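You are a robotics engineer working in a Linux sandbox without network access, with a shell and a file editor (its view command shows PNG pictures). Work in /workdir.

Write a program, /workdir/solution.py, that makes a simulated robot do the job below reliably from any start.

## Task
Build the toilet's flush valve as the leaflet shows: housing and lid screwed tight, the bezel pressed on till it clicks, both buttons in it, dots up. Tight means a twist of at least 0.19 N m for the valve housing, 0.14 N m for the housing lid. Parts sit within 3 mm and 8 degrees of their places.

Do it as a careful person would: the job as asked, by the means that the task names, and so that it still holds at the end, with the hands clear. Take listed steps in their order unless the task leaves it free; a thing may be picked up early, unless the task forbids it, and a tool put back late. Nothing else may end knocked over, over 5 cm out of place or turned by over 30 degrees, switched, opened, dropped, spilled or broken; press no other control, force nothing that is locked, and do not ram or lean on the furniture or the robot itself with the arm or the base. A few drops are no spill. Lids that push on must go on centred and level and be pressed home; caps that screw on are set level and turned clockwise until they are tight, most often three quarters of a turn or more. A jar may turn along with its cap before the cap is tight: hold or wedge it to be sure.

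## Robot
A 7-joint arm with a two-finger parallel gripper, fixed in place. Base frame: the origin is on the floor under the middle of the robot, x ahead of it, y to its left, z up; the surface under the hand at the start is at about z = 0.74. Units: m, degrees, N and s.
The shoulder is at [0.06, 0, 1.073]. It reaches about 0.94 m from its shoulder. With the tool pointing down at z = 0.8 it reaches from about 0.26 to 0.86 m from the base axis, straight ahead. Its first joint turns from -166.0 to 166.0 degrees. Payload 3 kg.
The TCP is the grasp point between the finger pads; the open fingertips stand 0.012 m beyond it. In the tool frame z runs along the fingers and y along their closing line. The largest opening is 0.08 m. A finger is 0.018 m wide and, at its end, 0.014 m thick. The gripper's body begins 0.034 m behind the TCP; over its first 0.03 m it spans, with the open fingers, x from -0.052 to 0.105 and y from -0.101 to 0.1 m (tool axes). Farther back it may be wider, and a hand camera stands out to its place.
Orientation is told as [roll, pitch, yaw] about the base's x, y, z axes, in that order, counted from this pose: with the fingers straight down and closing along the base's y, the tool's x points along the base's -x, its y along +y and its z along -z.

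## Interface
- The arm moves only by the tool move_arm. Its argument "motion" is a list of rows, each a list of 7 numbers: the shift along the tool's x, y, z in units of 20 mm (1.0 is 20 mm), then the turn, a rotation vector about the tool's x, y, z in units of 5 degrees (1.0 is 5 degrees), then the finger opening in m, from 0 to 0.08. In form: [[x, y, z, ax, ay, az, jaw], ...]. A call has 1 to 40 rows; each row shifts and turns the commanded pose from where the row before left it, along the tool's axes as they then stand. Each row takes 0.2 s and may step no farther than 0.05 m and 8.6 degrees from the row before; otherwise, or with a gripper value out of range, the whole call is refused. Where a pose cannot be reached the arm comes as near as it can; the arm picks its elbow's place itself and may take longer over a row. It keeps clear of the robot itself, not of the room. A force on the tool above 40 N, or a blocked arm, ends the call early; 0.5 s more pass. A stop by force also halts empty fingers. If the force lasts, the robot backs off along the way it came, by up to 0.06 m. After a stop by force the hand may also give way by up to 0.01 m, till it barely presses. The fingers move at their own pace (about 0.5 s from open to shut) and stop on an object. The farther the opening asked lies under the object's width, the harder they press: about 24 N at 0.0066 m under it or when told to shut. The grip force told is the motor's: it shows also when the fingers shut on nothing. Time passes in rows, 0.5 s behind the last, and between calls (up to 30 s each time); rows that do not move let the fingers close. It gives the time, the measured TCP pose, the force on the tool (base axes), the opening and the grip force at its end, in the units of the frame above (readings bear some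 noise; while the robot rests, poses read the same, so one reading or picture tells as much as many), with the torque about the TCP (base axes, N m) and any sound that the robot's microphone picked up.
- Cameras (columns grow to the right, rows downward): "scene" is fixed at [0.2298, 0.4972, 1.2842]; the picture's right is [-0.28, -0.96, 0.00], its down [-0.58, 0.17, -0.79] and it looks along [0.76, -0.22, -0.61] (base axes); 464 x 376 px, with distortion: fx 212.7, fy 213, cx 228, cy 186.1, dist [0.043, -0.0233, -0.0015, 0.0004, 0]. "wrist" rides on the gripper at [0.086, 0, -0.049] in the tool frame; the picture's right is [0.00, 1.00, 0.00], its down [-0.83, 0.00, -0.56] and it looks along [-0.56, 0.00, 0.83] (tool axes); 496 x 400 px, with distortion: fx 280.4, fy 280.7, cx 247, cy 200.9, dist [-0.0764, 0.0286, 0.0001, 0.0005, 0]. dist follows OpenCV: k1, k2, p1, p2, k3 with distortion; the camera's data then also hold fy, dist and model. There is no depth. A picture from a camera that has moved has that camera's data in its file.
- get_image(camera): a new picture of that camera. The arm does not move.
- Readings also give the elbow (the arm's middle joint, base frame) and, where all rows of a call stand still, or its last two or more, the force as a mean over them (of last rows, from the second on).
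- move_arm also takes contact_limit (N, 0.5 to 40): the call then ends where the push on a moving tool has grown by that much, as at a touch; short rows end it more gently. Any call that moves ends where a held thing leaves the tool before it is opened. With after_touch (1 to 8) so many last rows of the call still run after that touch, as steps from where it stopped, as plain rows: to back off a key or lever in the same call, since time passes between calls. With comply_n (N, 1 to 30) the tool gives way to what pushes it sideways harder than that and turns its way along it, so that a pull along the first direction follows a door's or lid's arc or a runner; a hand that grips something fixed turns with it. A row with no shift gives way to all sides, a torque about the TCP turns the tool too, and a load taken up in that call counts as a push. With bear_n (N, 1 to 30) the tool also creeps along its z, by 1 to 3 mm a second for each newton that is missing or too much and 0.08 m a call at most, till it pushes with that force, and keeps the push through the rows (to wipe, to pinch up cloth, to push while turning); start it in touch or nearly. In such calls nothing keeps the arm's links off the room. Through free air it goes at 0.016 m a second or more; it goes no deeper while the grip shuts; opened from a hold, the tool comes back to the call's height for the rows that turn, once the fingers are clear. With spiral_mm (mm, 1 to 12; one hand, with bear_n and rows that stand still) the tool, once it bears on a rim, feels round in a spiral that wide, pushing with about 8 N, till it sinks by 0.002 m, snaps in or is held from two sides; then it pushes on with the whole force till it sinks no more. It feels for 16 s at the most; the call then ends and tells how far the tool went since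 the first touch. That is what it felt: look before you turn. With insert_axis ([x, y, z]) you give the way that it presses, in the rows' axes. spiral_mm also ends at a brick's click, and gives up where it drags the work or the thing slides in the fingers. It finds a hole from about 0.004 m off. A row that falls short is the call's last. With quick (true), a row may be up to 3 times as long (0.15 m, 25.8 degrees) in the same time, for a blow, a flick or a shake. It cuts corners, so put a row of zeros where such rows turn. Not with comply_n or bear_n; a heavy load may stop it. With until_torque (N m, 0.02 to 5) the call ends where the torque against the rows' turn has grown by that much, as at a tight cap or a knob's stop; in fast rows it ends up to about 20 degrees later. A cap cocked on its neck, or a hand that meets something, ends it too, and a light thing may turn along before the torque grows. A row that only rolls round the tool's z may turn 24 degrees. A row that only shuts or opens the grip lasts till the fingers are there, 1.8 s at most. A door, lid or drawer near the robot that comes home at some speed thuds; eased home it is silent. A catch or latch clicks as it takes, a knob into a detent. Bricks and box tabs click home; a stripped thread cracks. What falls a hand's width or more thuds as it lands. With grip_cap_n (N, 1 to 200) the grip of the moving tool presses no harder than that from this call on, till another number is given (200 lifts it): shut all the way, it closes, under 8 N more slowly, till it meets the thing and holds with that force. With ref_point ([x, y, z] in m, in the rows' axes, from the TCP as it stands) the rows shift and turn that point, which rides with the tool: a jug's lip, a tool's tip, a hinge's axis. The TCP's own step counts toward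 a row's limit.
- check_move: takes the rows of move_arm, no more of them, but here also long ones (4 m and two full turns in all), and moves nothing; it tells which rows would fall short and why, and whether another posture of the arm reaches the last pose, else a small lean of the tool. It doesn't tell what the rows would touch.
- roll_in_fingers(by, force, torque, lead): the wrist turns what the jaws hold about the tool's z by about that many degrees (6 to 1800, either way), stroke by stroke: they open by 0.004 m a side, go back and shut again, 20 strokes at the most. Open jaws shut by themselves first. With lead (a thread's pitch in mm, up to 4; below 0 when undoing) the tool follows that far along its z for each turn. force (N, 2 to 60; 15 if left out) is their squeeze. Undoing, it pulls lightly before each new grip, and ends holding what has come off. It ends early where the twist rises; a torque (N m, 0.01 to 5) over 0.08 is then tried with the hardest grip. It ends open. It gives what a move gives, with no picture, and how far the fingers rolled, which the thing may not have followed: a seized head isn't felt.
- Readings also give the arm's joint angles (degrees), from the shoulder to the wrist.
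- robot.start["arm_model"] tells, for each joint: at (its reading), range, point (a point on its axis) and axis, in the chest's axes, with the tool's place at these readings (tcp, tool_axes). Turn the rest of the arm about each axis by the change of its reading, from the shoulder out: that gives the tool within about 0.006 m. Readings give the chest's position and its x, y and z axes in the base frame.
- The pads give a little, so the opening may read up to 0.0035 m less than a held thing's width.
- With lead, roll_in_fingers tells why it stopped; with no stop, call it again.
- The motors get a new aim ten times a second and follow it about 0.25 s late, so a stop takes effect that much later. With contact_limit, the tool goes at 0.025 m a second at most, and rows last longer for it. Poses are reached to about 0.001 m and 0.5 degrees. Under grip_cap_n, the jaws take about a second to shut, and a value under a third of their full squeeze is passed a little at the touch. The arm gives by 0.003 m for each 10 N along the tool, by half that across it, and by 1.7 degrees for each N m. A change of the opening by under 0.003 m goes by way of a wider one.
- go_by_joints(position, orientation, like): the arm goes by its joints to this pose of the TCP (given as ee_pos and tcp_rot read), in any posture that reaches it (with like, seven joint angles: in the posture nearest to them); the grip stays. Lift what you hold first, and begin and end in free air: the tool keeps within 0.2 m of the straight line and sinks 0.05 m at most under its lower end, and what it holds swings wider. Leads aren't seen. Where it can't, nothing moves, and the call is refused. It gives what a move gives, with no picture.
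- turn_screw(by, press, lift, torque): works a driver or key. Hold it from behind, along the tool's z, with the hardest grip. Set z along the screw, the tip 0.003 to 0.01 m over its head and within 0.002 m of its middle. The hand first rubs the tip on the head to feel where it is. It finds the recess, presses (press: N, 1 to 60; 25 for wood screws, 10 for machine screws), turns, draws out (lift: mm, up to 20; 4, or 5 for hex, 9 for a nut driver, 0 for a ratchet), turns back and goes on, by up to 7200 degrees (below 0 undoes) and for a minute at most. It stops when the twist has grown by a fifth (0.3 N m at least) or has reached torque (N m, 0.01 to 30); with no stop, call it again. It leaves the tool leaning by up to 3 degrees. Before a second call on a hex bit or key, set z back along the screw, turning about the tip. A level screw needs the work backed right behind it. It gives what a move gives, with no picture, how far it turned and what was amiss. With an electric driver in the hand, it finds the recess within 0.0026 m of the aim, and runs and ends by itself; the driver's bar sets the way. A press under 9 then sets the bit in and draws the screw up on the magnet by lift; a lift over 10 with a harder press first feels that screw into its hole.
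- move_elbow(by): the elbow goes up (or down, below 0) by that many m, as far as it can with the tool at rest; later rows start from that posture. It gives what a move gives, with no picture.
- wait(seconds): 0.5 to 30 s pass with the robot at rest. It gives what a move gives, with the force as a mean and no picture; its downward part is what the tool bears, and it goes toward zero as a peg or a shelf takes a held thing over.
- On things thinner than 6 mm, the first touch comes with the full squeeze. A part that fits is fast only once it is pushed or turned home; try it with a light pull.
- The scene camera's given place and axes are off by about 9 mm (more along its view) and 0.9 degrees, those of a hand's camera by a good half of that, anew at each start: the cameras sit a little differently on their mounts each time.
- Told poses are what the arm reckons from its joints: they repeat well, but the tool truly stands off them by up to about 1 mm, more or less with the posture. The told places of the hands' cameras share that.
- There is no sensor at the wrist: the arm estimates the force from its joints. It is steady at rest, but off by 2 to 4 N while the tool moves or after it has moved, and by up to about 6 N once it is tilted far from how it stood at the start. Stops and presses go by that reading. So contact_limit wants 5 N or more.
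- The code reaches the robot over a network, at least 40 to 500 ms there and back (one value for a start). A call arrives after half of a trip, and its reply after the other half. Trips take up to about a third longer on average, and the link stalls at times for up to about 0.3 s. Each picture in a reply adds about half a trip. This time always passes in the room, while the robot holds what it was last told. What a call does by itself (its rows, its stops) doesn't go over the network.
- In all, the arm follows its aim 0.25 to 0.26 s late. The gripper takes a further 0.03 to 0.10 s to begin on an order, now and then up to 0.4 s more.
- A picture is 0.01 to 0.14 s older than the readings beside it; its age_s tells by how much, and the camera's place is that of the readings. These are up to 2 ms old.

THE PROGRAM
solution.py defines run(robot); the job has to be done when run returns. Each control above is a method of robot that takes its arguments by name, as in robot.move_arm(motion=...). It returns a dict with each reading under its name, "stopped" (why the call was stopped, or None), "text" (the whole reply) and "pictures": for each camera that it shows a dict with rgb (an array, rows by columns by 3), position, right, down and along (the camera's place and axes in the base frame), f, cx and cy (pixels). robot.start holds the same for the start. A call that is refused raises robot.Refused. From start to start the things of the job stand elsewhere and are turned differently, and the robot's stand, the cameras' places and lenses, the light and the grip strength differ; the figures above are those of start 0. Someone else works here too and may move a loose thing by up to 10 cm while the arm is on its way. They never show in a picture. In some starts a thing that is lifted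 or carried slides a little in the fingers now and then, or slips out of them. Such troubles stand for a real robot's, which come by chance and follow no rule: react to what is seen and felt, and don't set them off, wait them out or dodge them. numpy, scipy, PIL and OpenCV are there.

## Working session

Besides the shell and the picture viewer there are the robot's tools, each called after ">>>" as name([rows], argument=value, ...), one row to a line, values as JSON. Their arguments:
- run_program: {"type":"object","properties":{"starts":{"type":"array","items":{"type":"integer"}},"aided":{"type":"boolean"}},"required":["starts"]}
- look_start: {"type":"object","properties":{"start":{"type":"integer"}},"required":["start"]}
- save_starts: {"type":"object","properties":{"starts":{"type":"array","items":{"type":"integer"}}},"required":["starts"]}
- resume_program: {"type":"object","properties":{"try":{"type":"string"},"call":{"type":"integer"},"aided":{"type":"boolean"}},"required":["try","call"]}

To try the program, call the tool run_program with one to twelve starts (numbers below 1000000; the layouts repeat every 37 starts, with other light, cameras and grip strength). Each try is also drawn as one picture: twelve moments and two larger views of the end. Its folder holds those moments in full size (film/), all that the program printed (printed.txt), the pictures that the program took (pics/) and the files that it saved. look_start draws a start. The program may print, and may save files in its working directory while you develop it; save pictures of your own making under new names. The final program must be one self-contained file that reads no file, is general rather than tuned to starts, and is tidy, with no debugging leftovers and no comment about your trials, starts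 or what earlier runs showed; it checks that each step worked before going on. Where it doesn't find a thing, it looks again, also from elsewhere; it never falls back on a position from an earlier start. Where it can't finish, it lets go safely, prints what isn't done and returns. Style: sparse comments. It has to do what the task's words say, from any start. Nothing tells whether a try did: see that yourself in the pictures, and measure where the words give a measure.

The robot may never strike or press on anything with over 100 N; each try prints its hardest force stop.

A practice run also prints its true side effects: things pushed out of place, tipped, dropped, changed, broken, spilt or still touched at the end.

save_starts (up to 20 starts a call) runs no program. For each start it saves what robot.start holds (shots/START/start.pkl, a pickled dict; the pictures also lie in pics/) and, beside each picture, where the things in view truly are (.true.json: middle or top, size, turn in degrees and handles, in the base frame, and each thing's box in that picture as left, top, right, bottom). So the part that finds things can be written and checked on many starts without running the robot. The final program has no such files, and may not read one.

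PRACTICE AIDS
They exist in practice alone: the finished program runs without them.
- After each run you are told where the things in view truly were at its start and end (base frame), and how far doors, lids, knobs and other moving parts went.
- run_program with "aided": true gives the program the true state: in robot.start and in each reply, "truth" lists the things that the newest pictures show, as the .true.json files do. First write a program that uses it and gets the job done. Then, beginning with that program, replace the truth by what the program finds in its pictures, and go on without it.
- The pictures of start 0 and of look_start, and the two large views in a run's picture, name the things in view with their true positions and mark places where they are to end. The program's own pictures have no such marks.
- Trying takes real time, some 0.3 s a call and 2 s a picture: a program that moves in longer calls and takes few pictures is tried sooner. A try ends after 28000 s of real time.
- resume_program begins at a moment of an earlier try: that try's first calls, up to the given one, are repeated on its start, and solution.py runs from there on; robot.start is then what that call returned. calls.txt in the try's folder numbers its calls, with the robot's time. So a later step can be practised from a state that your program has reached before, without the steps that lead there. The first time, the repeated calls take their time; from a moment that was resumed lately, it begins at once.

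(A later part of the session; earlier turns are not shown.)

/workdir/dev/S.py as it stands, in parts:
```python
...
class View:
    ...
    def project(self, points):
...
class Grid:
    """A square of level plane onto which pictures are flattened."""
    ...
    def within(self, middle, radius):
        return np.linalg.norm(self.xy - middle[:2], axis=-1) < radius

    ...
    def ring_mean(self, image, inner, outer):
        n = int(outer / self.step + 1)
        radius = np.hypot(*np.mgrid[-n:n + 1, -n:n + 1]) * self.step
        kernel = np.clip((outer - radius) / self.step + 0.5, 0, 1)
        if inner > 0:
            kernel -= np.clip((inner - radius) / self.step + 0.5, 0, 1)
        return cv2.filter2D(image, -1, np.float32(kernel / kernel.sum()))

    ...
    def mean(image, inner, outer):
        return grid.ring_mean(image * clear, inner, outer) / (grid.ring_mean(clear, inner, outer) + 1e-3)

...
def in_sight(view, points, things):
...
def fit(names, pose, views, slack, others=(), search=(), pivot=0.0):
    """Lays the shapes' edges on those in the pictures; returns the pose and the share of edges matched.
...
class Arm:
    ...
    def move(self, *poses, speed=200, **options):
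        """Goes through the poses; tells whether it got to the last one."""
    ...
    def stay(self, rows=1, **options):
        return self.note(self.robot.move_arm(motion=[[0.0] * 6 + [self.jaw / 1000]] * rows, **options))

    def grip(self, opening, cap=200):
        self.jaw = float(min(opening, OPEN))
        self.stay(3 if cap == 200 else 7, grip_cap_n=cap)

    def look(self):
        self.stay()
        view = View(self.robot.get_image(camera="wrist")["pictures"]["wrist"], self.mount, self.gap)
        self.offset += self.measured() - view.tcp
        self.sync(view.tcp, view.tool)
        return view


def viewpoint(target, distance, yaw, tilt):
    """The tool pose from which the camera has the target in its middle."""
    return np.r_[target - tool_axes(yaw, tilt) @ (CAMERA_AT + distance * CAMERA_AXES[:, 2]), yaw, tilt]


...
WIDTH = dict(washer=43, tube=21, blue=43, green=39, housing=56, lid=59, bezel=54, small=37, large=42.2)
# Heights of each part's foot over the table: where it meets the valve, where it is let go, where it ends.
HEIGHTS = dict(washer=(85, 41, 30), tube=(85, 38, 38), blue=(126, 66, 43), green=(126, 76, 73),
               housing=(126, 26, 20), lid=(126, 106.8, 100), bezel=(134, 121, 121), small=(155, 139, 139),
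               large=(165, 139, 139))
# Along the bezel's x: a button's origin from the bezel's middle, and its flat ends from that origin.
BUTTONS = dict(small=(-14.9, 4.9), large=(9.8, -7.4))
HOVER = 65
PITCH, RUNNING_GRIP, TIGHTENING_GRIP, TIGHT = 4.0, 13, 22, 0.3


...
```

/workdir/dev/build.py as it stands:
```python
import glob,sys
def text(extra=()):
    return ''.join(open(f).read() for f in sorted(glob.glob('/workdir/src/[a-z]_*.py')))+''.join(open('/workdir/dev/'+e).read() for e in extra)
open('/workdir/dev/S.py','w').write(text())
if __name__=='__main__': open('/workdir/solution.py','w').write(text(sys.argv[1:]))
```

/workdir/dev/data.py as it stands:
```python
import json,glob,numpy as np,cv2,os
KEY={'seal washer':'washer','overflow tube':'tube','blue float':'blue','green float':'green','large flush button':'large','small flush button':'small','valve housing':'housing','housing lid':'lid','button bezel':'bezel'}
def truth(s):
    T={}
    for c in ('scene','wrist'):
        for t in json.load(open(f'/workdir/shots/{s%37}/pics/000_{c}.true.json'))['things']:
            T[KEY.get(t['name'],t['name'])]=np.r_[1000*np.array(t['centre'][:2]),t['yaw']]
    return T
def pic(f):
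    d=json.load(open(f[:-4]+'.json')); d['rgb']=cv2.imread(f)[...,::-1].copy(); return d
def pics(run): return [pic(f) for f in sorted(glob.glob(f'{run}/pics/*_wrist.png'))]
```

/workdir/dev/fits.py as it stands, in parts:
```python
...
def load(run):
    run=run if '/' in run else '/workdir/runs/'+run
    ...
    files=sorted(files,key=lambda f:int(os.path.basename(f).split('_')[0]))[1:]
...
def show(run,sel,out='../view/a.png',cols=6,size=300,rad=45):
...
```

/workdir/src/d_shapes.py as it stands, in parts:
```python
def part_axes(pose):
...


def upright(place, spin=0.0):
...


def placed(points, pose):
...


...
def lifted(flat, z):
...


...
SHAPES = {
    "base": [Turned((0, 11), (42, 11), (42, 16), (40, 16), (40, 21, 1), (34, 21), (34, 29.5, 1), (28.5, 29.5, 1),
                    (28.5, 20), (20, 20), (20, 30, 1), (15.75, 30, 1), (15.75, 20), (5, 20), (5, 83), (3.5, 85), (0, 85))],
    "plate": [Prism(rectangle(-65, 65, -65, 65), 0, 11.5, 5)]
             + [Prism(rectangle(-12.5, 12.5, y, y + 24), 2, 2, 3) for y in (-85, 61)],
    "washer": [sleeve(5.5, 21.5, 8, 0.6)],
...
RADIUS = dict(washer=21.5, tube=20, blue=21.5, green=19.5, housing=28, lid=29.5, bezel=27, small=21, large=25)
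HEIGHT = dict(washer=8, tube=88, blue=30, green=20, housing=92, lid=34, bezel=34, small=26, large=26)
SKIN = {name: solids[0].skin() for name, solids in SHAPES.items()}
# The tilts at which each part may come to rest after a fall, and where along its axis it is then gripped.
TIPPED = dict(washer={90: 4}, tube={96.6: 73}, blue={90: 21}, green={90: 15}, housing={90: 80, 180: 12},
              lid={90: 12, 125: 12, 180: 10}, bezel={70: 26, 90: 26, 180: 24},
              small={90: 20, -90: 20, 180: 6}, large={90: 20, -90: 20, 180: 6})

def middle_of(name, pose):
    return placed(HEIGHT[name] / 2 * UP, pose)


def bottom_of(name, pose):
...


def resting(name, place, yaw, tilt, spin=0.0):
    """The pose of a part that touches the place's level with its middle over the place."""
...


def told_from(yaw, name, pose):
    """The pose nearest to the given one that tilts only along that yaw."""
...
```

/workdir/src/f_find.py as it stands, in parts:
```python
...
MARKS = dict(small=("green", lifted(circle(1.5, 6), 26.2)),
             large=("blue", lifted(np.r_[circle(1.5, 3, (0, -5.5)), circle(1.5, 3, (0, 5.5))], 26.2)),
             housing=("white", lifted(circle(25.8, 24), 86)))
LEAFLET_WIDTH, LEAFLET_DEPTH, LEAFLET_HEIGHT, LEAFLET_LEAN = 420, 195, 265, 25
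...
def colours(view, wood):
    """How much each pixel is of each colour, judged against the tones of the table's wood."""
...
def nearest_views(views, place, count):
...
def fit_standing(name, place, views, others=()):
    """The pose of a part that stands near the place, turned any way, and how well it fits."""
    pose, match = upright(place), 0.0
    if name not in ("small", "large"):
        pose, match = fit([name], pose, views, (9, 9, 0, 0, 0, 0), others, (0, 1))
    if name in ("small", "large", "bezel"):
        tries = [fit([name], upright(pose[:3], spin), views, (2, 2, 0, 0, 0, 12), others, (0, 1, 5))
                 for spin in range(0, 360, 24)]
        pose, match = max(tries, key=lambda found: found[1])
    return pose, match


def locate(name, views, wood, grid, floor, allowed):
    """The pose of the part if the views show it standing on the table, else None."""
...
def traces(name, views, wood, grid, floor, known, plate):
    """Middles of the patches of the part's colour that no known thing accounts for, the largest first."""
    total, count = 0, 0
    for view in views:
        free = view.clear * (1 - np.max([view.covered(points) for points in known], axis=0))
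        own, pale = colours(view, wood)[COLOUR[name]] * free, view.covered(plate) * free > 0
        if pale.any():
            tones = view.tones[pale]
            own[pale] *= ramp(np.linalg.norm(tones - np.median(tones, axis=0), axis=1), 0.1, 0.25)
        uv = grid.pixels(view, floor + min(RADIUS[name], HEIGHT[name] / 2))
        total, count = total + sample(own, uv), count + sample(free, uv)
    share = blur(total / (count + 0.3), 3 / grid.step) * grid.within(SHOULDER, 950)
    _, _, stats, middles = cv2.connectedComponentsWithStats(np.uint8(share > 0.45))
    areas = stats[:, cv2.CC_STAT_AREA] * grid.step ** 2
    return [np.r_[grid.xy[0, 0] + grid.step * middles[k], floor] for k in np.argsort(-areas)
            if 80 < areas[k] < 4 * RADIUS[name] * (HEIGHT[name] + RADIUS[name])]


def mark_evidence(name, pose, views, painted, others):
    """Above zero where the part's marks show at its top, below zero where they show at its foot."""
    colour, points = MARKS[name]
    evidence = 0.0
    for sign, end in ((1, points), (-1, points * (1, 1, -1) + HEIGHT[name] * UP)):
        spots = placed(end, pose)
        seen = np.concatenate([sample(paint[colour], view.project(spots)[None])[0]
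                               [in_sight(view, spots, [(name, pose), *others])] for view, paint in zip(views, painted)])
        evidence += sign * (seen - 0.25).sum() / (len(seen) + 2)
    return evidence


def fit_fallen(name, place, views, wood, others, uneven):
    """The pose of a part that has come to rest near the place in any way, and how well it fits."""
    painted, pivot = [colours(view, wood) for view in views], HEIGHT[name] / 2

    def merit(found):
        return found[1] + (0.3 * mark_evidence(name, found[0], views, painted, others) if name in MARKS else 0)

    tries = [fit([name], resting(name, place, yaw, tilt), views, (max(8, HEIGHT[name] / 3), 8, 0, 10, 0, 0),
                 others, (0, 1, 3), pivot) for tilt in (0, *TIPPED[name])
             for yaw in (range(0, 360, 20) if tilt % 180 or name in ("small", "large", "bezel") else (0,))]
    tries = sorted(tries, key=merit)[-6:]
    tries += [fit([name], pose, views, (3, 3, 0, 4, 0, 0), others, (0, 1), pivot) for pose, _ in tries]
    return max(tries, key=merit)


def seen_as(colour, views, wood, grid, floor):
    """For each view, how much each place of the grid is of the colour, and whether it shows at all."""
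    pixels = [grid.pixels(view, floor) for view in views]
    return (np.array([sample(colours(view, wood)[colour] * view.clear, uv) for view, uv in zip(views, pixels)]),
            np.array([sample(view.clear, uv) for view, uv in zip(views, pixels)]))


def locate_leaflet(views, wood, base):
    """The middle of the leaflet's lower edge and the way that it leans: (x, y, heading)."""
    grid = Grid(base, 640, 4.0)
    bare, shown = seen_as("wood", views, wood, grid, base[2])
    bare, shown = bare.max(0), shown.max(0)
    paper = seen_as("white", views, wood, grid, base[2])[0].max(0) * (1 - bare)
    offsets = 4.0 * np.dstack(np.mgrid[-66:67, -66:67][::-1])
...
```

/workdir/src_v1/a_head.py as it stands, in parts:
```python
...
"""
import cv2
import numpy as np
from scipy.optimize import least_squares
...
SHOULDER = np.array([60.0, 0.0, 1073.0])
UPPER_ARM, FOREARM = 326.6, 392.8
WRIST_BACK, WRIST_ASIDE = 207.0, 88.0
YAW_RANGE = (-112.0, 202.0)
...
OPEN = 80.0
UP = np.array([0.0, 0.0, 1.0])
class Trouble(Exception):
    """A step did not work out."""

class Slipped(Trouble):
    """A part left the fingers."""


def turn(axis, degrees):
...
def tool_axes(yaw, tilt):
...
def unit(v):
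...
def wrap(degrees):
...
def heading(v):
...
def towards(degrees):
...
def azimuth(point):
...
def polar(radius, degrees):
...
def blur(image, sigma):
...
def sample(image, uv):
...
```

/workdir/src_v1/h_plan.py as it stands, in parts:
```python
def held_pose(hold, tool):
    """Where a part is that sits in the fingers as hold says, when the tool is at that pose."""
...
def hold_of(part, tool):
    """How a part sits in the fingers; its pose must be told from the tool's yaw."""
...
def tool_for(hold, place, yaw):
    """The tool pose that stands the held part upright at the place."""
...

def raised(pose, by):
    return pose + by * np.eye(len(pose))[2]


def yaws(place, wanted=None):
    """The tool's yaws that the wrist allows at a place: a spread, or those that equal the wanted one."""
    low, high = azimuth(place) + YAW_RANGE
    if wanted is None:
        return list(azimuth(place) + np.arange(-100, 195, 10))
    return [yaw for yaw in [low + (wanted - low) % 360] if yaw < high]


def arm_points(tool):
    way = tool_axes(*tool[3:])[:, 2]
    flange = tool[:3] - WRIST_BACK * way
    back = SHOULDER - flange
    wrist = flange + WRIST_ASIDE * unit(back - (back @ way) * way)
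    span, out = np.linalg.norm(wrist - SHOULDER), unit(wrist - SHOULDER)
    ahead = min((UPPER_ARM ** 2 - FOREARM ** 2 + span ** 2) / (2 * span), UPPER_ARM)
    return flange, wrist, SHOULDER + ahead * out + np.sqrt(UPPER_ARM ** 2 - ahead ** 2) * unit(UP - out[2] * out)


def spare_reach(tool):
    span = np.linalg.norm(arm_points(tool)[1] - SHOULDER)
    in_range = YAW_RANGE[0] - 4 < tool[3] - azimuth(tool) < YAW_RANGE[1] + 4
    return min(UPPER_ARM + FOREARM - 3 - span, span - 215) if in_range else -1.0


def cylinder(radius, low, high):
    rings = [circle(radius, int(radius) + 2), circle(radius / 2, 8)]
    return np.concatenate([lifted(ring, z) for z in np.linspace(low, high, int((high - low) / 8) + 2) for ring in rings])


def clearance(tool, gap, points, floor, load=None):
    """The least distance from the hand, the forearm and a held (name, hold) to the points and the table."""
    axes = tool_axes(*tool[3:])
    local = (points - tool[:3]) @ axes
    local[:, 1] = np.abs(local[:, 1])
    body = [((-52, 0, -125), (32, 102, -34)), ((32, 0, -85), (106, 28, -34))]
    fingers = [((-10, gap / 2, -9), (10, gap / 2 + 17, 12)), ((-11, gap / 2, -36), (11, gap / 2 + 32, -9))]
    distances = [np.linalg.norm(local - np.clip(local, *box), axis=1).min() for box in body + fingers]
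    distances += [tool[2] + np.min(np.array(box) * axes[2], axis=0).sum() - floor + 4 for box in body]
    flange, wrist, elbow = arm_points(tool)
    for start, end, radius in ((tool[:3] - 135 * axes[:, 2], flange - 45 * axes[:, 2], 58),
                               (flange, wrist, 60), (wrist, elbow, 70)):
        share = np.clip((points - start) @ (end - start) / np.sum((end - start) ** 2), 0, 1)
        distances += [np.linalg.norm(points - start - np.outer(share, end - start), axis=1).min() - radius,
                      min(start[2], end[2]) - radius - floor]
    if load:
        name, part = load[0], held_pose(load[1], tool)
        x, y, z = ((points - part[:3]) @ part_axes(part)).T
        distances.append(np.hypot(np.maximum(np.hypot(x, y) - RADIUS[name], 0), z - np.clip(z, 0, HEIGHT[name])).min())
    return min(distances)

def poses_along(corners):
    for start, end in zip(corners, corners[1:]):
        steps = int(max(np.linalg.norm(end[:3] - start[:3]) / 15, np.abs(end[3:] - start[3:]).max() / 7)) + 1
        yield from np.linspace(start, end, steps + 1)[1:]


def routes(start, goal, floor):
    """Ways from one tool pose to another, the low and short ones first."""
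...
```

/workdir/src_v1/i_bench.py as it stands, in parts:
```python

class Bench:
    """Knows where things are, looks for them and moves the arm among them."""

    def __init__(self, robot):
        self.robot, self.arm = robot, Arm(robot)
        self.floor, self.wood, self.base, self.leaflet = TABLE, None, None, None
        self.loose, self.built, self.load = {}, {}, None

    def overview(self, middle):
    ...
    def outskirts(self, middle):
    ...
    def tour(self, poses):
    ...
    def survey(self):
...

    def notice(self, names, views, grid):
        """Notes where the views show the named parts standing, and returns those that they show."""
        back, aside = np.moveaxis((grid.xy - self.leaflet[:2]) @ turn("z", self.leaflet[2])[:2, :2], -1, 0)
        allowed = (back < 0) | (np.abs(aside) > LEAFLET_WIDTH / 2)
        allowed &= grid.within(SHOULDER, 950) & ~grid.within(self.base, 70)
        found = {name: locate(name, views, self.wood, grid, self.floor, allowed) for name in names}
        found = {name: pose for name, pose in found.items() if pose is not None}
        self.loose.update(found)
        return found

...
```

```bash
cd /workdir; python3 - <<'E'
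def sub(f,a,b):
    s=open(f).read(); assert s.count(a)==1,(f,a,s.count(a)); open(f,'w').write(s.replace(a,b))
def between(f,a,b,new):
    s=open(f).read(); i=s.index(a); j=s.index(b,i) if b else len(s); open(f,'w').write(s[:i]+new+s[j:])
sub('src/a_head.py','''class Slipped(Trouble):
    """A part left the fingers."""
''','''class Lost(Trouble):
    """A part is nowhere to be seen."""
''')
f='src/d_shapes.py'
sub(f,'''SKIN = {''','''# Along the bezel's x: a button's origin from the bezel's middle, and its flat ends from that origin.
BUTTONS = dict(small=(-14.9, 4.9), large=(9.8, -7.4))
ORIENTED = ("bezel", *BUTTONS)
PLATE = 11.5
SKIN = {''')
sub(f,'''def middle_of(''','''def is_tipped(pose):
    return abs(wrap(pose[4])) > 6


def middle_of(''')
f='src/f_find.py'
sub(f,'''    if name not in ("small", "large"):''','''    if name not in BUTTONS:''')
sub(f,'''    if name in ("small", "large", "bezel"):
        tries''','''    if name in ORIENTED:
        tries''')
sub(f,'''    share = blur(total / (count + 0.3), 3 / grid.step) * grid.within(SHOULDER, 950)
    _, _, stats''','''    share = blur(total / (count + 0.3), 3 / grid.step)
    _, _, stats''')
between(f,'def mark_evidence','def seen_as','''def mark_evidence(name, pose, views, painted, others):
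    """Above zero where the part's marks show at its top, below zero where they show at its foot."""
    colour, points = MARKS[name]
    evidence = 0.0
    for sign, end in ((1, points), (-1, points * (1, 1, -1) + HEIGHT[name] * UP)):
        spots = placed(end, pose)
        shown = np.array([in_sight(view, spots, [(name, pose), *others]) for view in views])
        seen = np.array([sample(paint[colour], view.project(spots)[None])[0] for view, paint in zip(views, painted)])
        evidence += sign * (seen[shown] - 0.25).sum() / (shown.sum() + 2)
    return evidence


def fit_fallen(name, places, views, wood, others):
    """The pose of a part at rest near one of the places, and how well it fits.

    Several places mean ground of several heights, on which the part may also lean.
    """
    painted, pivot = [colours(view, wood) for view in views], HEIGHT[name] / 2

    def rated(pose, slack, scan):
        pose, match = fit([name], pose, views, slack, others, scan, pivot)
        return match + (0.2 * mark_evidence(name, pose, views, painted, others) if name in MARKS else 0), match, pose

    def best(tries, count):
        return sorted(tries, key=lambda found: -found[0])[:count]

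    tries = best([rated(resting(name, place, yaw, tilt), (max(8, HEIGHT[name] / 3), 8, 0, 10, 0, 0), (0, 1, 3))
                  for place in places for tilt in (0, *TIPPED[name])
                  for yaw in range(0, 360, 20 if tilt % 180 or name in ORIENTED else 360)], 6)
    tries = best(tries + [rated(pose, (3, 3, 0, 4, 0, 0), (0, 1)) for _, _, pose in tries], 6)
    if len(places) > 1:
        leaning = tries + [(0, 0, resting(name, places[0] + 6 * UP, yaw, tilt))
                           for yaw in range(0, 360, 45) for tilt in (15, 35) if HEIGHT[name] < 40]
        for slack, scan in (((4, 4, 9, 5, 16, 0), (0, 2, 4)), ((5, 5, 2, 12, 4, 0), (0, 1, 3))) * 2:
            leaning = best([rated(pose, slack, scan) for _, _, pose in leaning], 8)
        tries = best(tries + [found for found in leaning if found[0] > 1.15 * tries[0][0]], 1)
    _, match, pose = tries[0]
    return (pose if is_tipped(pose) else upright(pose[:3], pose[3])), match


''')
f='src/h_plan.py'
between(f,'def raised(','def yaws(','''def hand_depth(tilt):
    """How far over a surface the TCP has to stay for the hand to clear it."""
    corners = np.array([(-9, 12, 1.5), (9, 12, 1.5), (-52, -45, 3.5), (77, -34, 3.5), (97, -50, 3.5), (106, -60, 3.5)])
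    return (corners @ (-np.sin(np.radians(tilt)), np.cos(np.radians(tilt)), 1)).max()


def tool_to_rest(name, hold, place, yaw, tilt):
    """The tool pose that has the held part as low over the place as it and the hand allow."""
    part = held_pose(hold, np.r_[0, 0, 0, yaw, tilt])
    return np.r_[place - np.r_[middle_of(name, part)[:2], min(bottom_of(name, part), -hand_depth(tilt))], yaw, tilt]


def righting_tilt(name, hold):
    """A cost, and the tool's tilt at which a held part is best let go so that it comes to stand."""
    exact, rated = wrap(-hold[4]), []
    for tilt in np.arange(exact % 4 - 60, 72, 4):
        drop = max(0, hand_depth(tilt) + bottom_of(name, held_pose(hold, np.r_[0, 0, 0, 0, tilt])))
        rated.append((abs(wrap(tilt - exact)) / 2 + drop + abs(tilt) / 20, tilt))
    return min(rated)


def raised(pose, by):
    return pose + by * np.eye(len(pose))[2]


''')
between(f,'def arm_points','def poses_along','''def arm_points(tool):
    """Flange, wrist and raised elbow, and the wrist's axis, which points to the arm's left."""
    way = tool_axes(*tool[3:])[:, 2]
    flange = tool[:3] - WRIST_BACK * way
    inward = back = unit(SHOULDER - flange)
    for _ in range(3):
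        aside = unit(back - (back @ way) * way)
        aside *= np.sign(aside @ inward)
        wrist = flange + WRIST_ASIDE * aside
        span, out = np.linalg.norm(wrist - SHOULDER), unit(wrist - SHOULDER)
        ahead = min((UPPER_ARM ** 2 - FOREARM ** 2 + span ** 2) / (2 * span), UPPER_ARM)
        rise, up = np.sqrt(max(UPPER_ARM ** 2 - ahead ** 2, 0)), unit(UP - out[2] * out)
        back = unit((ahead - span + ELBOW_CRANK * rise) * out + (rise + ELBOW_CRANK * (span - ahead)) * up)
    return flange, wrist, SHOULDER + ahead * out + rise * up, np.cross(way, aside)


def spare_reach(tool):
    _, wrist, _, left = arm_points(tool)
    span, rough = np.linalg.norm(wrist - SHOULDER), tool[3] - azimuth(tool)
    roll = rough + wrap(heading(left @ tool_axes(*tool[3:])) - 90 - rough)
    return min(UPPER_ARM + FOREARM - 3 - span, span - 215) if YAW_RANGE[0] - 4 < roll < YAW_RANGE[1] + 4 else -1.0


def clearance(tool, gap, points, floor, load=None):
    """The least distance from the hand, the arm and a held (name, hold) to the points, and from the arm to the table."""
    axes = tool_axes(*tool[3:])
    local = (points - tool[:3]) @ axes
    local[:, 1] = np.abs(local[:, 1])
    boxes = [((-33, 0, -125), (32, 102, -34)), ((-52, 0, -125), (0, 102, -43)), ((32, 0, -85), (106, 28, -34)),
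             ((-10, gap / 2, -9), (10, gap / 2 + 17, 12)), ((-11, gap / 2, -36), (11, gap / 2 + 32, -9))]
    distances = [np.linalg.norm(local - np.clip(local, *box), axis=1).min() for box in boxes]
    flange, wrist, elbow, left = arm_points(tool)
    for start, end, radius in ((tool[:3] - 135 * axes[:, 2], flange - 45 * axes[:, 2], 58), (flange, wrist, 60),
                               (wrist, elbow, 70), (wrist + 85 * left, 0.6 * wrist + 0.4 * elbow + 50 * left, 62)):
        share = np.clip((points - start) @ (end - start) / np.sum((end - start) ** 2), 0, 1)
        distances += [np.linalg.norm(points - start - np.outer(share, end - start), axis=1).min() - radius,
                      min(start[2], end[2]) - radius - floor]
    if load:
        name, part = load[0], held_pose(load[1], tool)
        x, y, z = ((points - part[:3]) @ part_axes(part)).T
        distances.append(np.hypot(np.maximum(np.hypot(x, y) - RADIUS[name], 0), z - np.clip(z, 0, HEIGHT[name])).min())
    return min(distances)


def lowest(tool, load=None):
    """The height of the lowest point of the hand and a held (name, hold)."""
    return min(tool[2] - hand_depth(tool[4]), bottom_of(load[0], held_pose(load[1], tool)) if load else np.inf)


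''')
sub('src/a_head.py','UPPER_ARM, FOREARM = 326.6, 392.8','UPPER_ARM, FOREARM, ELBOW_CRANK = 326.6, 392.8, 0.215')
f='src/i_bench.py'
sub(f,'''        self.loose, self.built, self.load = {}, {}, None
''','''        self.table, self.bare = None, None
        self.loose, self.built, self.load = {}, {}, None

    def seat(self, name):
        bezel = self.built.get("bezel") if name in BUTTONS else None
        place, spin = (self.base[:3], self.base[5] - 90) if bezel is None else (bezel[:3], bezel[5])
        if name in BUTTONS:
            place = place + BUTTONS[name][0] * towards(spin)
        return upright(np.r_[place[:2], self.floor + HEIGHTS[name][2]], spin)

    def on_valve(self, pose):
        return np.linalg.norm(pose[:2] - self.base[:2]) < 25 and not is_tipped(pose)

    def around(self, *but):
        return [("base", self.base)] + [entry for entry in self.built.items() if entry[0] not in but]
''')
sub(f,'''class Bench:''','''# Heights of each part's foot over the table: where it meets the valve, where it is let go, where it ends.
HEIGHTS = dict(washer=(85, 41, 30), tube=(85, 38, 38), blue=(126, 66, 43), green=(126, 76, 73),
               housing=(126, 26, 20), lid=(126, 106.8, 100), bezel=(134, 121, 121), small=(155, 139, 139),
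               large=(165, 139, 139))


class Bench:''')
between(f,'    def notice(',None,'''    def in_field(self, xy):
        """Which places are in reach and not under the leaflet."""
        back, aside = np.moveaxis((xy - self.leaflet[:2]) @ turn("z", self.leaflet[2])[:2, :2], -1, 0)
        radius = np.linalg.norm(xy - SHOULDER[:2], axis=-1)
        return ((back < 0) | (np.abs(aside) > LEAFLET_WIDTH / 2)) & (radius > 250) & (radius < 950)

    def standing(self):
        return [name for name, pose in self.loose.items() if not is_tipped(pose) and pose[2] < self.floor + 3]

    def notice(self, names, views, grid):
        """Notes where the views show the named parts standing, and returns those that they show."""
        allowed = self.in_field(grid.xy) & ~grid.within(self.base, 70)
        found = {name: locate(name, views, self.wood, grid, self.floor, allowed) for name in names}
        found = {name: pose for name, pose in found.items() if pose is not None}
        self.loose.update(found)
        return found

    def leads(self, name, views, grid):
        """Places of the table or the plate at which the views show something like the part."""
        lugs = [placed(lug.skin(), self.base) for lug in SHAPES["plate"][1:]]
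        places = traces(name, views, self.wood, grid, self.floor, self.clouds() + lugs, placed(SKIN["plate"], self.base))
        return [place for place in places
                if self.in_field(place[:2]) and self.bare[self.table.within(place, 110)].mean() > 0.2]

    def make_out(self, name, place, views):
        """How well, and in which pose, the part fits what the views show at the place."""
        places = [place]
        if place[2] < self.floor + 1 and np.abs((place - self.base[:3]) @ part_axes(self.base)).max() < 70 + HEIGHT[name] / 2:
            places.append(place + PLATE * UP)
        pose, match = fit_fallen(name, places, views, self.wood, self.around() + list(self.loose.items()))
        return match, pose

    def study(self, name, place):
        """Looks at a place from all sides; if the part is there, notes how it lies."""
        self.loose.pop(name, None)
        first, views = azimuth(place) - 90, []
        for yaw in sorted(first + np.arange(0, 360, 90), reverse=bool(self.arm.pose[3] > first + 135)):
            for distance, tilt in ((240, -5), (290, 0), (330, 15)):
                if self.travel(viewpoint(place + 15 * UP, distance, yaw, tilt), must=False):
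                    views.append(self.arm.look())
                    break
        if len(views) < 2:
            return False
        if place[2] < self.floor + 1:
            near = [lead for lead in self.leads(name, views, Grid(place, 120, 1.0)) if np.linalg.norm(lead - place) < 70]
            place = near[0] if near else place
        match, pose = self.make_out(name, place, views)
        if match > 0.24:
            self.loose[name] = pose
        return name in self.loose

    def inspect(self, name):
        """Looks at the valve from two sides; returns the part's pose if it is on it, else None."""
        seat, views = self.seat(name), []
        first = np.clip(self.arm.pose[3], *(azimuth(seat) + YAW_RANGE))
        for yaw in (first, first + (100 if first < azimuth(seat) + 45 else -100)):
            views += self.tour([np.r_[seat[:2], self.over(name), yaw, 0]])
        others, oriented = self.around(name), name in ORIENTED
        for height in np.arange(seat[2], self.floor + HEIGHTS[name][0] + 5, 20):
            pose, match = fit([name], np.r_[seat[:2], height, seat[3:]], views, (1.5, 1.5, 12, 0, 0, 8 * oriented),
                              others, (2, 5)[:1 + oriented])
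            if name in BUTTONS:
                dots = mark_evidence(name, pose, views, [colours(view, self.wood) for view in views], others)
                match = match + 0.1 if dots > 0.1 else 0
            if match > 0.29:
                return pose
        return None

    def over(self, name):
        """A height at which the hand is clear of the valve with that part on it."""
        return self.floor + max(HEIGHTS[name][0], HEIGHTS[name][2] + HEIGHT[name]) + 35

    def search(self, name, near):
        """Looks for a part: about where it was, on the valve, over the table, then farther out."""
        self.loose.pop(name, None)
        spot = polar(np.clip(np.linalg.norm(near[:2] - SHOULDER[:2]), 420, 760), azimuth(near))
        close = [viewpoint(spot, 380, azimuth(spot) + yaw, 22) for yaw in (0, 90, 180)]
        for poses in (close, self.overview(azimuth(self.base)), self.outskirts(azimuth(self.base))):
            views = self.tour(poses)
            if not views:
                continue
            self.notice(self.standing(), views, self.table)
            places = self.leads(name, views, self.table)[:4]
            if name in self.notice([name], views, self.table):
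                seen = self.loose.pop(name)[:3]
                places = [seen] + [place for place in places if np.linalg.norm(place - seen) > 20]
            rated = [self.make_out(name, place, nearest_views(views, place, 3)) for place in places]
            for match, pose in sorted(rated, key=lambda found: -found[0]):
                if match > 0.17 and self.study(name, np.r_[middle_of(name, pose)[:2], self.floor]):
                    return
            if poses is close and set(self.built) == set(list(HEIGHTS)[:list(HEIGHTS).index(name)]):
                pose = self.inspect(name)
                if pose is not None:
                    self.loose[name] = pose
                    return
        if name not in BUTTONS or "bezel" not in self.built or not self.study(name, placed(34 * UP, self.built["bezel"])):
            raise Lost(f"the {name} is not to be found")

    def clouds(self, *but):
        """Points on the leaflet, the valve and the parts, thing by thing."""
        aside, up = np.mgrid[-1:1:36j, 0:LEAFLET_HEIGHT:22j].reshape(2, -1)
        face = np.c_[up * np.tan(np.radians(LEAFLET_LEAN)) - 5, aside * (LEAFLET_WIDTH / 2 + 5), up]
        prop = np.c_[LEAFLET_DEPTH - face[:, 0] / 2, face[:, 1:]][::2]
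        things = {"base": self.base, **self.loose, **self.built}
        return ([placed(np.r_[face, prop], upright(np.r_[self.leaflet[:2], self.floor], self.leaflet[2]))]
                + [placed(SKIN[name], pose) for name, pose in things.items() if name not in but])

    def obstacles(self, *but):
        plate = np.r_[lifted(np.mgrid[-65:66:6.5, -65:66:6.5].reshape(2, -1).T, PLATE - 4.5),
                      lifted(np.mgrid[-12:13:6, -85:86:6.8].reshape(2, -1).T, 3)]
        return np.concatenate([placed(plate, self.base)] + self.clouds(*but))

    def travel(self, goal, must=True):
        """Moves to a pose by a way that keeps clear of everything known."""
        arm, points = self.arm, self.obstacles()

        def room(pose):
            return clearance(pose, arm.gap, points, self.floor, self.load)

        margin = min(15, room(arm.pose) - 1, room(goal) - 1)
        reach = min(0, spare_reach(arm.pose) - 1)
        level = min(self.floor + 10, lowest(arm.pose, self.load) - 1, lowest(goal, self.load) - 1)
        for route in routes(arm.pose, goal, self.floor) if room(goal) > 0 and spare_reach(goal) > reach else ():
            if all(spare_reach(pose) > reach and lowest(pose, self.load) > level and room(pose) > margin
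                   for pose in poses_along([arm.pose] + route)):
                if arm.move(*route, speed=150 if self.load else 220):
                    return True
                break
        if must:
            raise Trouble("the arm did not get where it should")
        return False
''')
E
cat > src/j_job.py <<'E'


# How far over its foot each standing part is gripped, and how wide it is there.
GRIP_HEIGHT = dict(washer=13.5, tube=73, blue=29, green=19, housing=80, lid=13.5, bezel=31, small=29, large=29)
WIDTH = dict(washer=43, tube=21, blue=43, green=39, housing=56, lid=59, bezel=54, small=37, large=42.2)
HOVER = 65

# A square grasp has the pads flat on the part, so that it can be turned and fitted; any other only moves it.
Grasp = namedtuple("Grasp", "cost tool jaw square")


class Handler(Bench):
    """Picks parts up, carries them, and stands them on the table."""

    def __init__(self, robot):
        super().__init__(robot)
        self.square, self.fallen, self.failed = False, {}, []

    def fitting_yaws(self, name, hold):
        """The yaws at which the hand has room to fit a part that it holds so, the best first."""
        seat, points, rated = self.seat(name), self.obstacles(name, "base", *self.built), []
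        for yaw in yaws(seat, seat[5] - hold[5] if name in ORIENTED else None):
            tool = tool_for(hold, np.r_[seat[:2], self.floor + HEIGHTS[name][1]], yaw)
            room = clearance(tool, WIDTH[name] + 16, points, self.floor)
            if room > 5 and spare_reach(tool) > 0:
                rated.append((abs(yaw - self.arm.pose[3]) / 10 - min(room, 30), yaw))
        return [yaw for _, yaw in sorted(rated)]

    def square_grasps(self, name, any_way):
        part = self.loose[name]
        axes, tipped, ground = part_axes(part), is_tipped(part), bottom_of(name, part)
        height, tilts = GRIP_HEIGHT[name], (0, -15, 15, 25, 30, 35, 40, 45) if any_way else (0,)
        if tipped:
            height = TIPPED[name][min(TIPPED[name], key=lambda tilt: abs(wrap(tilt - part[4])))]
            tilts = (-32, -25, -15, 0, 15, 25, 35, 45, 52) if any_way else ()
        waist = placed(np.r_[BUTTONS[name][1] if name in BUTTONS else 0, 0, height], part)
        options = [(abs(yaw - azimuth(part) - 30) / 25, yaw) for yaw in yaws(part)]
        if name in BUTTONS or abs(axes[2, 2]) < 0.99:
            options = [(0, yaw) for side in (-90, 90) for yaw in yaws(part, heading(axes[:, 1]) + side)]
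        for cost, yaw in options:
            for tilt in tilts:
                tool = np.r_[waist[:2], max(waist[2], ground + hand_depth(tilt)), yaw, tilt]
                effort = abs(tilt) / 5
                if tipped:
                    effort = effort / 4 + righting_tilt(name, hold_of(told_from(yaw, name, part), tool))[0]
                for short in (0, 5) if tilt > 25 and name != "washer" and not tipped else (0,):
                    nearer = tool - short * np.r_[towards(azimuth(part)), 0, 0]
                    yield Grasp(cost + effort + short, nearer, WIDTH[name] + 16, True)

    def rough_grasps(self, name):
        part = self.loose[name]
        middle, skin = middle_of(name, part), placed(SKIN[name], part)
        for askew in range(0, 360, 10) if name in BUTTONS or is_tipped(part) else ():
            for yaw in yaws(part, heading(part_axes(part)[:, 1]) + askew):
                along, across, _ = np.abs((skin - middle) @ turn("z", yaw)).T
                jaw = 2 * across[along < 16].max() + 14
                for tilt, lift in product((0, -15, -25, 15, 30, 45) if jaw < OPEN + 4 else (), (0, 6, 12)):
                    tool = np.r_[middle[:2], max(middle[2], skin[:, 2].min() + hand_depth(tilt)) + lift, yaw, tilt]
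                    if tool[2] - 12 < middle[2] + 2:
                        cost = 12 + 40 * is_tipped(part) + abs(wrap(4 * askew)) / 10 + abs(tilt) / 5 + lift
                        yield Grasp(cost, tool, min(jaw, OPEN), False)

    def best_grasp(self, name, any_way, *ignoring):
        part, points, best = self.loose[name], self.obstacles(name, *ignoring), None
        grasps = [*self.square_grasps(name, any_way), *(self.rough_grasps(name) if any_way else ())]
        for cost, tool, jaw, square in sorted(grasps, key=lambda grasp: grasp.cost):
            reach = min(spare_reach(tool), spare_reach(raised(tool, HOVER)))
            cost += max(0, 12 - reach) + 25 * sum(np.abs(tool - other).max() < 12 for other in self.failed)
            if reach < (0 if any_way else 6) or best and cost >= best.cost:
                continue
            room = min(clearance(raised(tool, by), jaw, points, self.floor) for by in (0, HOVER / 2, HOVER))
            cost += max(0, 20 - room)
            if room > 5 and not (best and cost >= best.cost):
                if any_way or self.fitting_yaws(name, hold_of(told_from(tool[3], name, part), tool)):
                    best = Grasp(cost, tool, jaw, square)
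        return best

    def see_again(self, name):
        """Takes a picture from over a part and notes where it and its neighbours are; tells if it shows."""
        view, before, standing = self.arm.look(), self.loose[name], self.standing()
        found = self.notice(standing, [view], Grid(before, 130, 2.0))
        if name in standing:
            return name in found
        pose, match = fit([name], before, [view], (3, 3, 0, 2 * is_tipped(before), 0, 0), self.around(), (), HEIGHT[name] / 2)
        self.loose[name] = pose
        return match > 0.13

    def pick(self, name, any_way=False):
        """Lifts a part; returns False if it has no grasp of the kind asked for."""
        arm = self.arm
        for _ in range(6):
            if name not in self.loose:
                self.search(name, self.base)
            grasp, before = self.best_grasp(name, any_way), self.loose[name]
            if grasp is None:
                return False
            arm.grip(grasp.jaw)
            if not self.travel(raised(grasp.tool, HOVER), must=False):
                self.failed.append(grasp.tool)
                continue
            if not self.see_again(name):
                self.search(name, before)
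                continue
            now = self.loose[name]
            turned = wrap(now[3] + now[5] - before[3] - before[5]) * (name in BUTTONS or is_tipped(now))
            tool = grasp.tool + np.r_[middle_of(name, now) - middle_of(name, before), turned, 0]
            room = clearance(tool, arm.gap, self.obstacles(name), self.floor)
            if np.abs(tool - grasp.tool).max() > 10 or room < 3:
                continue
            arm.move(raised(tool, HOVER - 10))
            if arm.move(tool, contact_limit=12) and self.close_on(name, grasp.square):
                self.carry(raised(arm.pose, 20), speed=60)
                return True
            self.failed.append(grasp.tool)
            arm.grip(grasp.jaw)
            arm.move(raised(arm.pose, HOVER))
            if not self.on_valve(now) and not self.study(name, np.r_[middle_of(name, now)[:2], self.floor]):
                self.search(name, now)
        raise Trouble(f"the {name} could not be gripped")

    def close_on(self, name, square):
        arm, spin = self.arm, 4 * (name in ORIENTED and not is_tipped(self.loose[name]))
        seen = told_from(arm.pose[3], name, self.loose[name])
        if square:
            part, scan = seen, (0, 1, 5)[:2 + (spin > 0)]
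            seen, match = fit([name], part, [arm.look()], (4, 4, 0, 0, 0, spin), search=scan)
            if match < 0.15:
                return False
            arm.move(arm.pose + np.r_[seen[:3] - part[:3], 0, 0], contact_limit=12)
        arm.grip(0)
        if not (WIDTH[name] - 6 < arm.gap < WIDTH[name] + 2 if square else arm.gap > 3):
            return False
        view = arm.look()
        seen = told_from(arm.pose[3], name, seen)
        if square:
            seen = max((fit([name], seen, [view], (2, 2, 0.5, 0, 0, spin), search=scan) for scan in ((), (0, 1))),
                       key=lambda found: found[1])[0]
        self.load, self.square = (name, hold_of(seen, arm.pose)), square
        del self.loose[name]
        return True

    def check_hold(self):
        if "left the tool" in (self.arm.reply["stopped"] or ""):
            self.arm.stay(3)
        if self.arm.gap < 3:
            name, self.load = self.load[0], None
            self.fallen[name] = self.arm.pose
            raise Trouble(f"the {name} slipped out")

    def carry(self, *poses, **options):
        self.arm.move(*poses, **options)
        self.check_hold()

    def bring(self, goal):
        arrived = self.travel(goal, must=False)
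        self.check_hold()
        return arrived

    def look_at_hold(self):
        """Takes a picture and notes how the held part now sits in the fingers."""
        view = self.arm.look()
        self.check_hold()
        name, hold = self.load
        expected, spin = held_pose(hold, self.arm.pose), 6 * (name == "bezel")
        pivot = (self.arm.pose[:3] - expected[:3]) @ part_axes(expected)[:, 2]

        def slid(down, scan):
            return fit([name], raised(expected, -down), [view], (3, 1, 4, 0, 8, spin), (), scan, pivot)

        seen, match = fit([name], expected, [view], (0.3, 0.3, 0.1, 0, 0.1, spin), pivot=pivot)
        tries = [slid(0, ()), slid(2, (0, 2, 4))] + [slid(down, (0, 2, 4)) for down in (8, 14) if match < 0.2]
        moved, better = max(tries, key=lambda found: found[1])
        self.square = max(match, better) > 0.14
        seen = moved if self.square and better > 1.2 * match + 0.03 else np.r_[expected[:5], seen[5]]
        self.load = name, hold_of(seen, self.arm.pose)
        return view, seen

    def let_go(self, rise):
        self.arm.grip(self.arm.gap + 14)
        self.load = None
        self.arm.move(raised(self.arm.pose, rise), speed=100)

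    def free_spots(self, start):
        """Bare places of the table within easy reach, the nearest to start and the base first."""
        grid = self.table
        free = (grid.ring_mean(self.bare, 0, 70) > 0.9) & grid.within(SHOULDER, 700) & ~grid.within(SHOULDER, 400)
        free &= ~grid.within(self.base, 160)
        spots, points = lifted(grid.xy[::10, ::10][free[::10, ::10]], self.floor), self.obstacles()
        reach = np.where(points[:, 2] > self.floor + 40, 125, 70)
        cost = [np.linalg.norm(spot - start[:3]) + np.linalg.norm(spot - self.base[:3]) / 2
                + 10 * max(0, (reach - np.linalg.norm(points[:, :2] - spot[:2], axis=1)).max()) for spot in spots]
        return spots[np.argsort(cost)]

    def places_to_rest(self):
        """Spots and yaws at which the hand has room to put the held part down, the handiest first."""
        arm, (name, hold), points = self.arm, self.load, self.obstacles()
        tilt = righting_tilt(name, hold)[1] if self.square else arm.pose[4]
        for spot in self.free_spots(arm.pose)[:200]:
            same = arm.pose[3] + azimuth(spot) - azimuth(arm.pose)
            options = sorted(yaws(spot), key=lambda yaw: abs(yaw - same))
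            if name in ORIENTED:
                options.sort(key=lambda yaw: abs(wrap(yaw + hold[5] - self.seat(name)[5])) > 60)
            for yaw in options:
                tool = tool_to_rest(name, hold, spot, yaw, tilt)
                if spare_reach(tool) > 10 and clearance(tool, OPEN, points, self.floor, self.load) > 15:
                    yield spot, tool
                    break

    def set_down(self):
        """Puts the held part on a free spot, as upright as the grasp allows."""
        name = self.load[0]
        for spot, tool in islice(self.places_to_rest(), 0, 60, 10):
            if self.bring(raised(tool, 20 if self.square else 35)):
                break
        else:
            raise Trouble(f"there is no room to put the {name} down")
        if self.square:
            self.look_at_hold()
        if self.square:
            tilt = righting_tilt(name, self.load[1])[1]
            tool = tool_to_rest(name, self.load[1], spot, tool[3], np.clip(tilt, tool[4] - 8, tool[4] + 8))
        self.carry(raised(tool, 15 if self.square else 30), raised(tool, -1), contact_limit=7)
        part = held_pose(self.load[1], self.arm.pose)
        self.let_go(HOVER)
        if self.square and abs(wrap(part[4])) < 25:
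            self.loose[name] = upright(spot, part[3] + part[5])
        elif not self.study(name, spot):
            self.fallen[name] = spot

    def fetch(self, name):
        """Takes a part with the fingers straight down, first moving it or what is in its way."""
        for _ in range(8):
            if self.pick(name):
                return
            if not self.pick(name, any_way=True):
                blocking = [other for other in self.loose if other != name and self.best_grasp(name, True, other)]
                if not any(self.pick(other, any_way=True) for other in blocking):
                    break
            self.tidy_up()
        raise Trouble(f"the {name} is out of reach")

    def tidy_up(self):
        """Puts down what the hand holds, and finds what has fallen."""
        if self.load:
            self.set_down()
        for name in list(self.fallen):
            self.arm.grip(OPEN)
            self.search(name, self.fallen.pop(name))
E
cat > src/k_run.py <<'E'


THREADED = ("housing", "lid")
PITCH, RUNNING_GRIP, TIGHTENING_GRIP, TIGHT = 4.0, 13, 22, 0.3


class Job(Handler):
    """Fits the parts, one after the other."""

    def clear_the_way(self):
        """Moves the parts that the hand could not take once the valve stands tall."""
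        order = list(HEIGHTS)
        for name in order[order.index("lid"):]:
            built, self.built = self.built, {other: self.seat(other) for other in order[:order.index(name)]}
            awkward = name in self.loose and self.best_grasp(name, False) is None
            self.built = built
            if awkward and self.pick(name, any_way=True):
                self.tidy_up()

    def line_up(self, name):
        """Holds the part just over its place, by what the pictures show of both."""
        arm, seat = self.arm, self.seat(name)
        place = np.r_[seat[:2], self.floor + HEIGHTS[name][0] + 10]
        choices = self.fitting_yaws(name, self.load[1])
        if not choices or not self.bring(raised(tool_for(self.load[1], place, choices[0]), 12)):
            raise Trouble(f"there is no room to fit the {name}")
        yaw, mark = choices[0], "bezel" if name in BUTTONS else "base"
        for _ in range(4):
            view, seen = self.look_at_hold()
            if not self.square or abs(self.load[1][4]) > 14:
                raise Trouble(f"the {name} sits askew in the fingers")
            known = dict(self.around())[mark]
            found, match = fit([mark], known, [view], (1, 1, 0, 0, 0, 0), self.around(mark)[1:] + [(name, seen)])
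            if match > 0.2:
                place[:2] = seat[:2] + found[:2] - known[:2]
            if name in ORIENTED:
                yaw += wrap(seat[5] - self.load[1][5] - yaw)
            goal = tool_for(self.load[1], place, yaw)
            settled = np.linalg.norm(goal[:3] - arm.pose[:3]) < 0.6 and np.abs(goal[3:] - arm.pose[3:]).max() < 1
            self.carry(goal, speed=50)
            if settled:
                break

    def foot(self):
        return held_pose(self.load[1], self.arm.pose)[2] - self.floor

    def insert(self, name):
        """Lowers the held part onto the valve as far as the hand goes with it."""
        arm, release = self.arm, HEIGHTS[name][1]
        rests = name not in ("washer", "blue", "green")
        for aside in (0, 0, 0.8, -0.8):
            self.line_up(name)
            top = arm.pose + np.r_[aside * towards(arm.pose[3]), 0, 0]
            arm.heard.clear()
            self.carry(top, raised(top, release - 3 * rests - self.foot()), speed=40, contact_limit=12)
            if name == "bezel" and not arm.heard:
                self.carry(raised(arm.pose, release - 7 - self.foot()), speed=20, contact_limit=25)
            if self.foot() < release + 2 and (name != "bezel" or arm.heard):
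                return
            self.carry(top, speed=50)
        raise Trouble(f"the {name} does not go on")

    def screw(self, name, height):
        """Turns a part clockwise, stroke by stroke, till the pads slip on it under a measured grip."""
        arm, home = self.arm, self.floor + HEIGHTS[name][2] + GRIP_HEIGHT[name]

        def twist(by, **options):
            arm.move(np.r_[arm.pose[:2], max(arm.pose[2] - PITCH * by / 360, home), arm.pose[3] - by, 0], **options)
            return arm.reply["torque"][2]

        for _ in range(7):
            arm.grip(WIDTH[name] + 12)
            arm.look()
            arm.move(*(np.r_[self.base[:2], height, yaw, 0] for yaw in (arm.pose[3], azimuth(self.base) + 185)))
            arm.grip(0, cap=RUNNING_GRIP)
            twist(210, until_torque=0.3)
            arm.grip(0, cap=TIGHTENING_GRIP)
            twists = [twist(6) for _ in range(4)]
            while 0.15 < np.mean(twists[-4:]) < TIGHT and len(twists) < 13:
                twists.append(twist(6))
            height = arm.pose[2]
            if np.mean(twists[-4:]) >= TIGHT:
                return True
        return False

    def is_seated(self, name, pose):
        off = pose - self.seat(name)
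        return self.on_valve(pose) and np.abs(off[:3]).max() < 2.5 and (name not in ORIENTED or abs(wrap(off[5])) < 6)

    def put_on(self, name):
        """Takes a part to the valve and makes it fast there; tells whether that worked."""
        if name == "housing":
            self.clear_the_way()
        pose = self.loose.get(name)
        there = pose is not None and self.on_valve(pose) and pose[2] < self.floor + HEIGHTS[name][1] + 2.5
        if there and name in THREADED:
            self.arm.grip(WIDTH[name] + 12)
            self.travel(np.r_[self.base[:2], self.over(name), azimuth(self.base) + 185, 0])
        elif not there or name == "bezel" or not self.is_seated(name, pose):
            self.fetch(name)
            self.insert(name)
            pose, self.load = held_pose(self.load[1], self.arm.pose), None
        fast = name not in THREADED or self.screw(name, pose[2] + GRIP_HEIGHT[name])
        self.let_go(max(0, self.over(name) - self.arm.pose[2]))
        self.loose[name] = self.seat(name)
        pose = self.inspect(name)
        if pose is None:
            self.fallen[name] = self.base
        elif fast and self.is_seated(name, pose):
            self.built[name] = pose if name == "bezel" else self.seat(name)
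            del self.loose[name]
        else:
            self.loose[name] = pose
        return name in self.built

    def add(self, name):
        """Fits a part, starting afresh when it falls or does not end up in its place."""
        for _ in range(8):
            try:
                self.tidy_up()
                if self.put_on(name):
                    return
                reason = f"the {name} does not sit fast in its place"
            except Lost:
                raise
            except Trouble as trouble:
                reason = str(trouble)
        raise Trouble(reason)

    def withdraw(self):
        """Puts down what the hand still holds and takes the hand up out of the way."""
        if self.load:
            with suppress(Trouble):
                self.set_down()
        if self.load:
            self.arm.move(np.r_[self.arm.pose[:2], self.floor + 10, self.arm.pose[3:]], contact_limit=7)
            self.let_go(HOVER)
        if self.table is not None:
            self.travel(np.r_[polar(450, azimuth(self.base))[:2], self.floor + 330, azimuth(self.base), 0], must=False)


def run(robot):
    job = Job(robot)
    try:
        job.survey()
        for name in HEIGHTS:
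            job.add(name)
        print("The valve is built.")
    except (Trouble, robot.Refused) as trouble:
        print(f"Stopped: {trouble}. Not fitted: {', '.join(name for name in HEIGHTS if name not in job.built)}.")
    job.withdraw()
E
python3 - <<'E'
s=open('/workdir/src/a_head.py').read()
s=s.replace('import cv2\n','from collections import namedtuple\nfrom contextlib import suppress\nfrom itertools import islice, product\n\nimport cv2\n'); open('/workdir/src/a_head.py','w').write(s)
E
cd dev; python3 build.py; python3 -c "import S"; cat lay.py
```

```text
import json,pickle,numpy as np
names=set()
for s in range(37):
    T={}
    for c in ('scene','wrist'):
        for t in json.load(open(f'shots/{s}/pics/000_{c}.true.json'))['things']: T[t['name']]=t
    names|=set(T)
    d=pickle.load(open(f'shots/{s}/start.pkl','rb'))
    print(s,len(T),np.round(d['ee_pos'][:2],2),' '.join(f"{n.split()[0][:3]}{n.split()[-1][:3]}({t['centre'][0]:.2f},{t['centre'][1]:.2f})" for n,t in sorted(T.items())), {t['foot_top_z'][0] for t in T.values()},{t['tilt'] for t in T.values()})
print(names)
import collections
S=collections.defaultdict(set)
for s in range(37):
    for c in ('scene','wrist'):
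        for t in json.load(open(f'shots/{s}/pics/000_{c}.true.json'))['things']: S[t['name']].add(tuple(t['size']))
for k,v in S.items(): print(k,v)
```

```bash
cd /workdir/dev; cat > sim.py <<'E'
import build,sys,time
from S import *
from data import truth
np.set_printoptions(suppress=True,precision=0,linewidth=200)
class FakeArm: pass
def make(s,base,leaf):
    j=Job.__new__(Job); j.arm=FakeArm(); j.arm.pose=np.r_[500,0,1000,0,0.]; j.arm.gap=80
    T=truth(s); j.floor=740.; j.base=upright([base[0],base[1],740],base[2]); j.leaflet=np.array(leaf,float)
    j.loose={k:upright([*v[:2],740],v[2]) for k,v in T.items() if k in HEIGHTS}; j.built={}; j.load=None; j.failed=[]; j.fallen={}
    j.table=Grid(polar(550,azimuth(j.base)),700,2.0); j.bare=np.float32(j.table.xy[...,0]>330)
    return j
if __name__=='__main__':
    import json
    for s in (7,9):
        for c in ('scene',):
            for t in json.load(open(f'/workdir/shots/{s}/pics/000_{c}.true.json'))['things']:
                if t['name'] not in __import__('data').KEY: print(t)
E
python3 sim.py; grep -h "base \[" ../runs/014*/log.txt | cut -c1-90
```

```text
    base [599.42 100.55 740.89   0.    -0.    -0.1 ] leaflet [800.   160.     6.98] mount 
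    base [600.8  150.65 741.16  -0.    -0.     0.01] leaflet [840.   112.    -6.78] mount 
    base [699.16 201.02 740.34   0.    -0.    -0.01] leaflet [916.  220.    2.7] mount [ 3
    base [600.15 100.05 740.37   0.    -0.    -0.05] leaflet [788.     0.    -3.85] mount 
    base [599.51 199.83 740.64  -0.     0.     0.12] leaflet [820.   152.    -3.91] mount 
    base [599.96 150.9  740.89  -0.    -0.     0.06] leaflet [828.   272.    -6.74] mount 
    base [601.21 249.53 740.55  -0.    -0.    -0.19] leaflet [836.   236.     2.67] mount 
    base [650.32 201.   740.58   0.    -0.     0.01] leaflet [892.   228.     4.43] mount 
    base [749.81  99.24 740.84   0.    -0.    -0.22] leaflet [952.   48.    1.9] mount [-0
    base [599.6  200.58 740.42   0.    -0.    -0.06] leaflet [832.   200.    -8.79] mount 
    base [600.94  99.25 739.71   0.    -0.    -0.17] leaflet [840.   32.    2.9] mount [ 1
    base [600.15  99.36 740.49   0.    -0.     0.03] leaflet [808.     8.   -13.85] mount 
```

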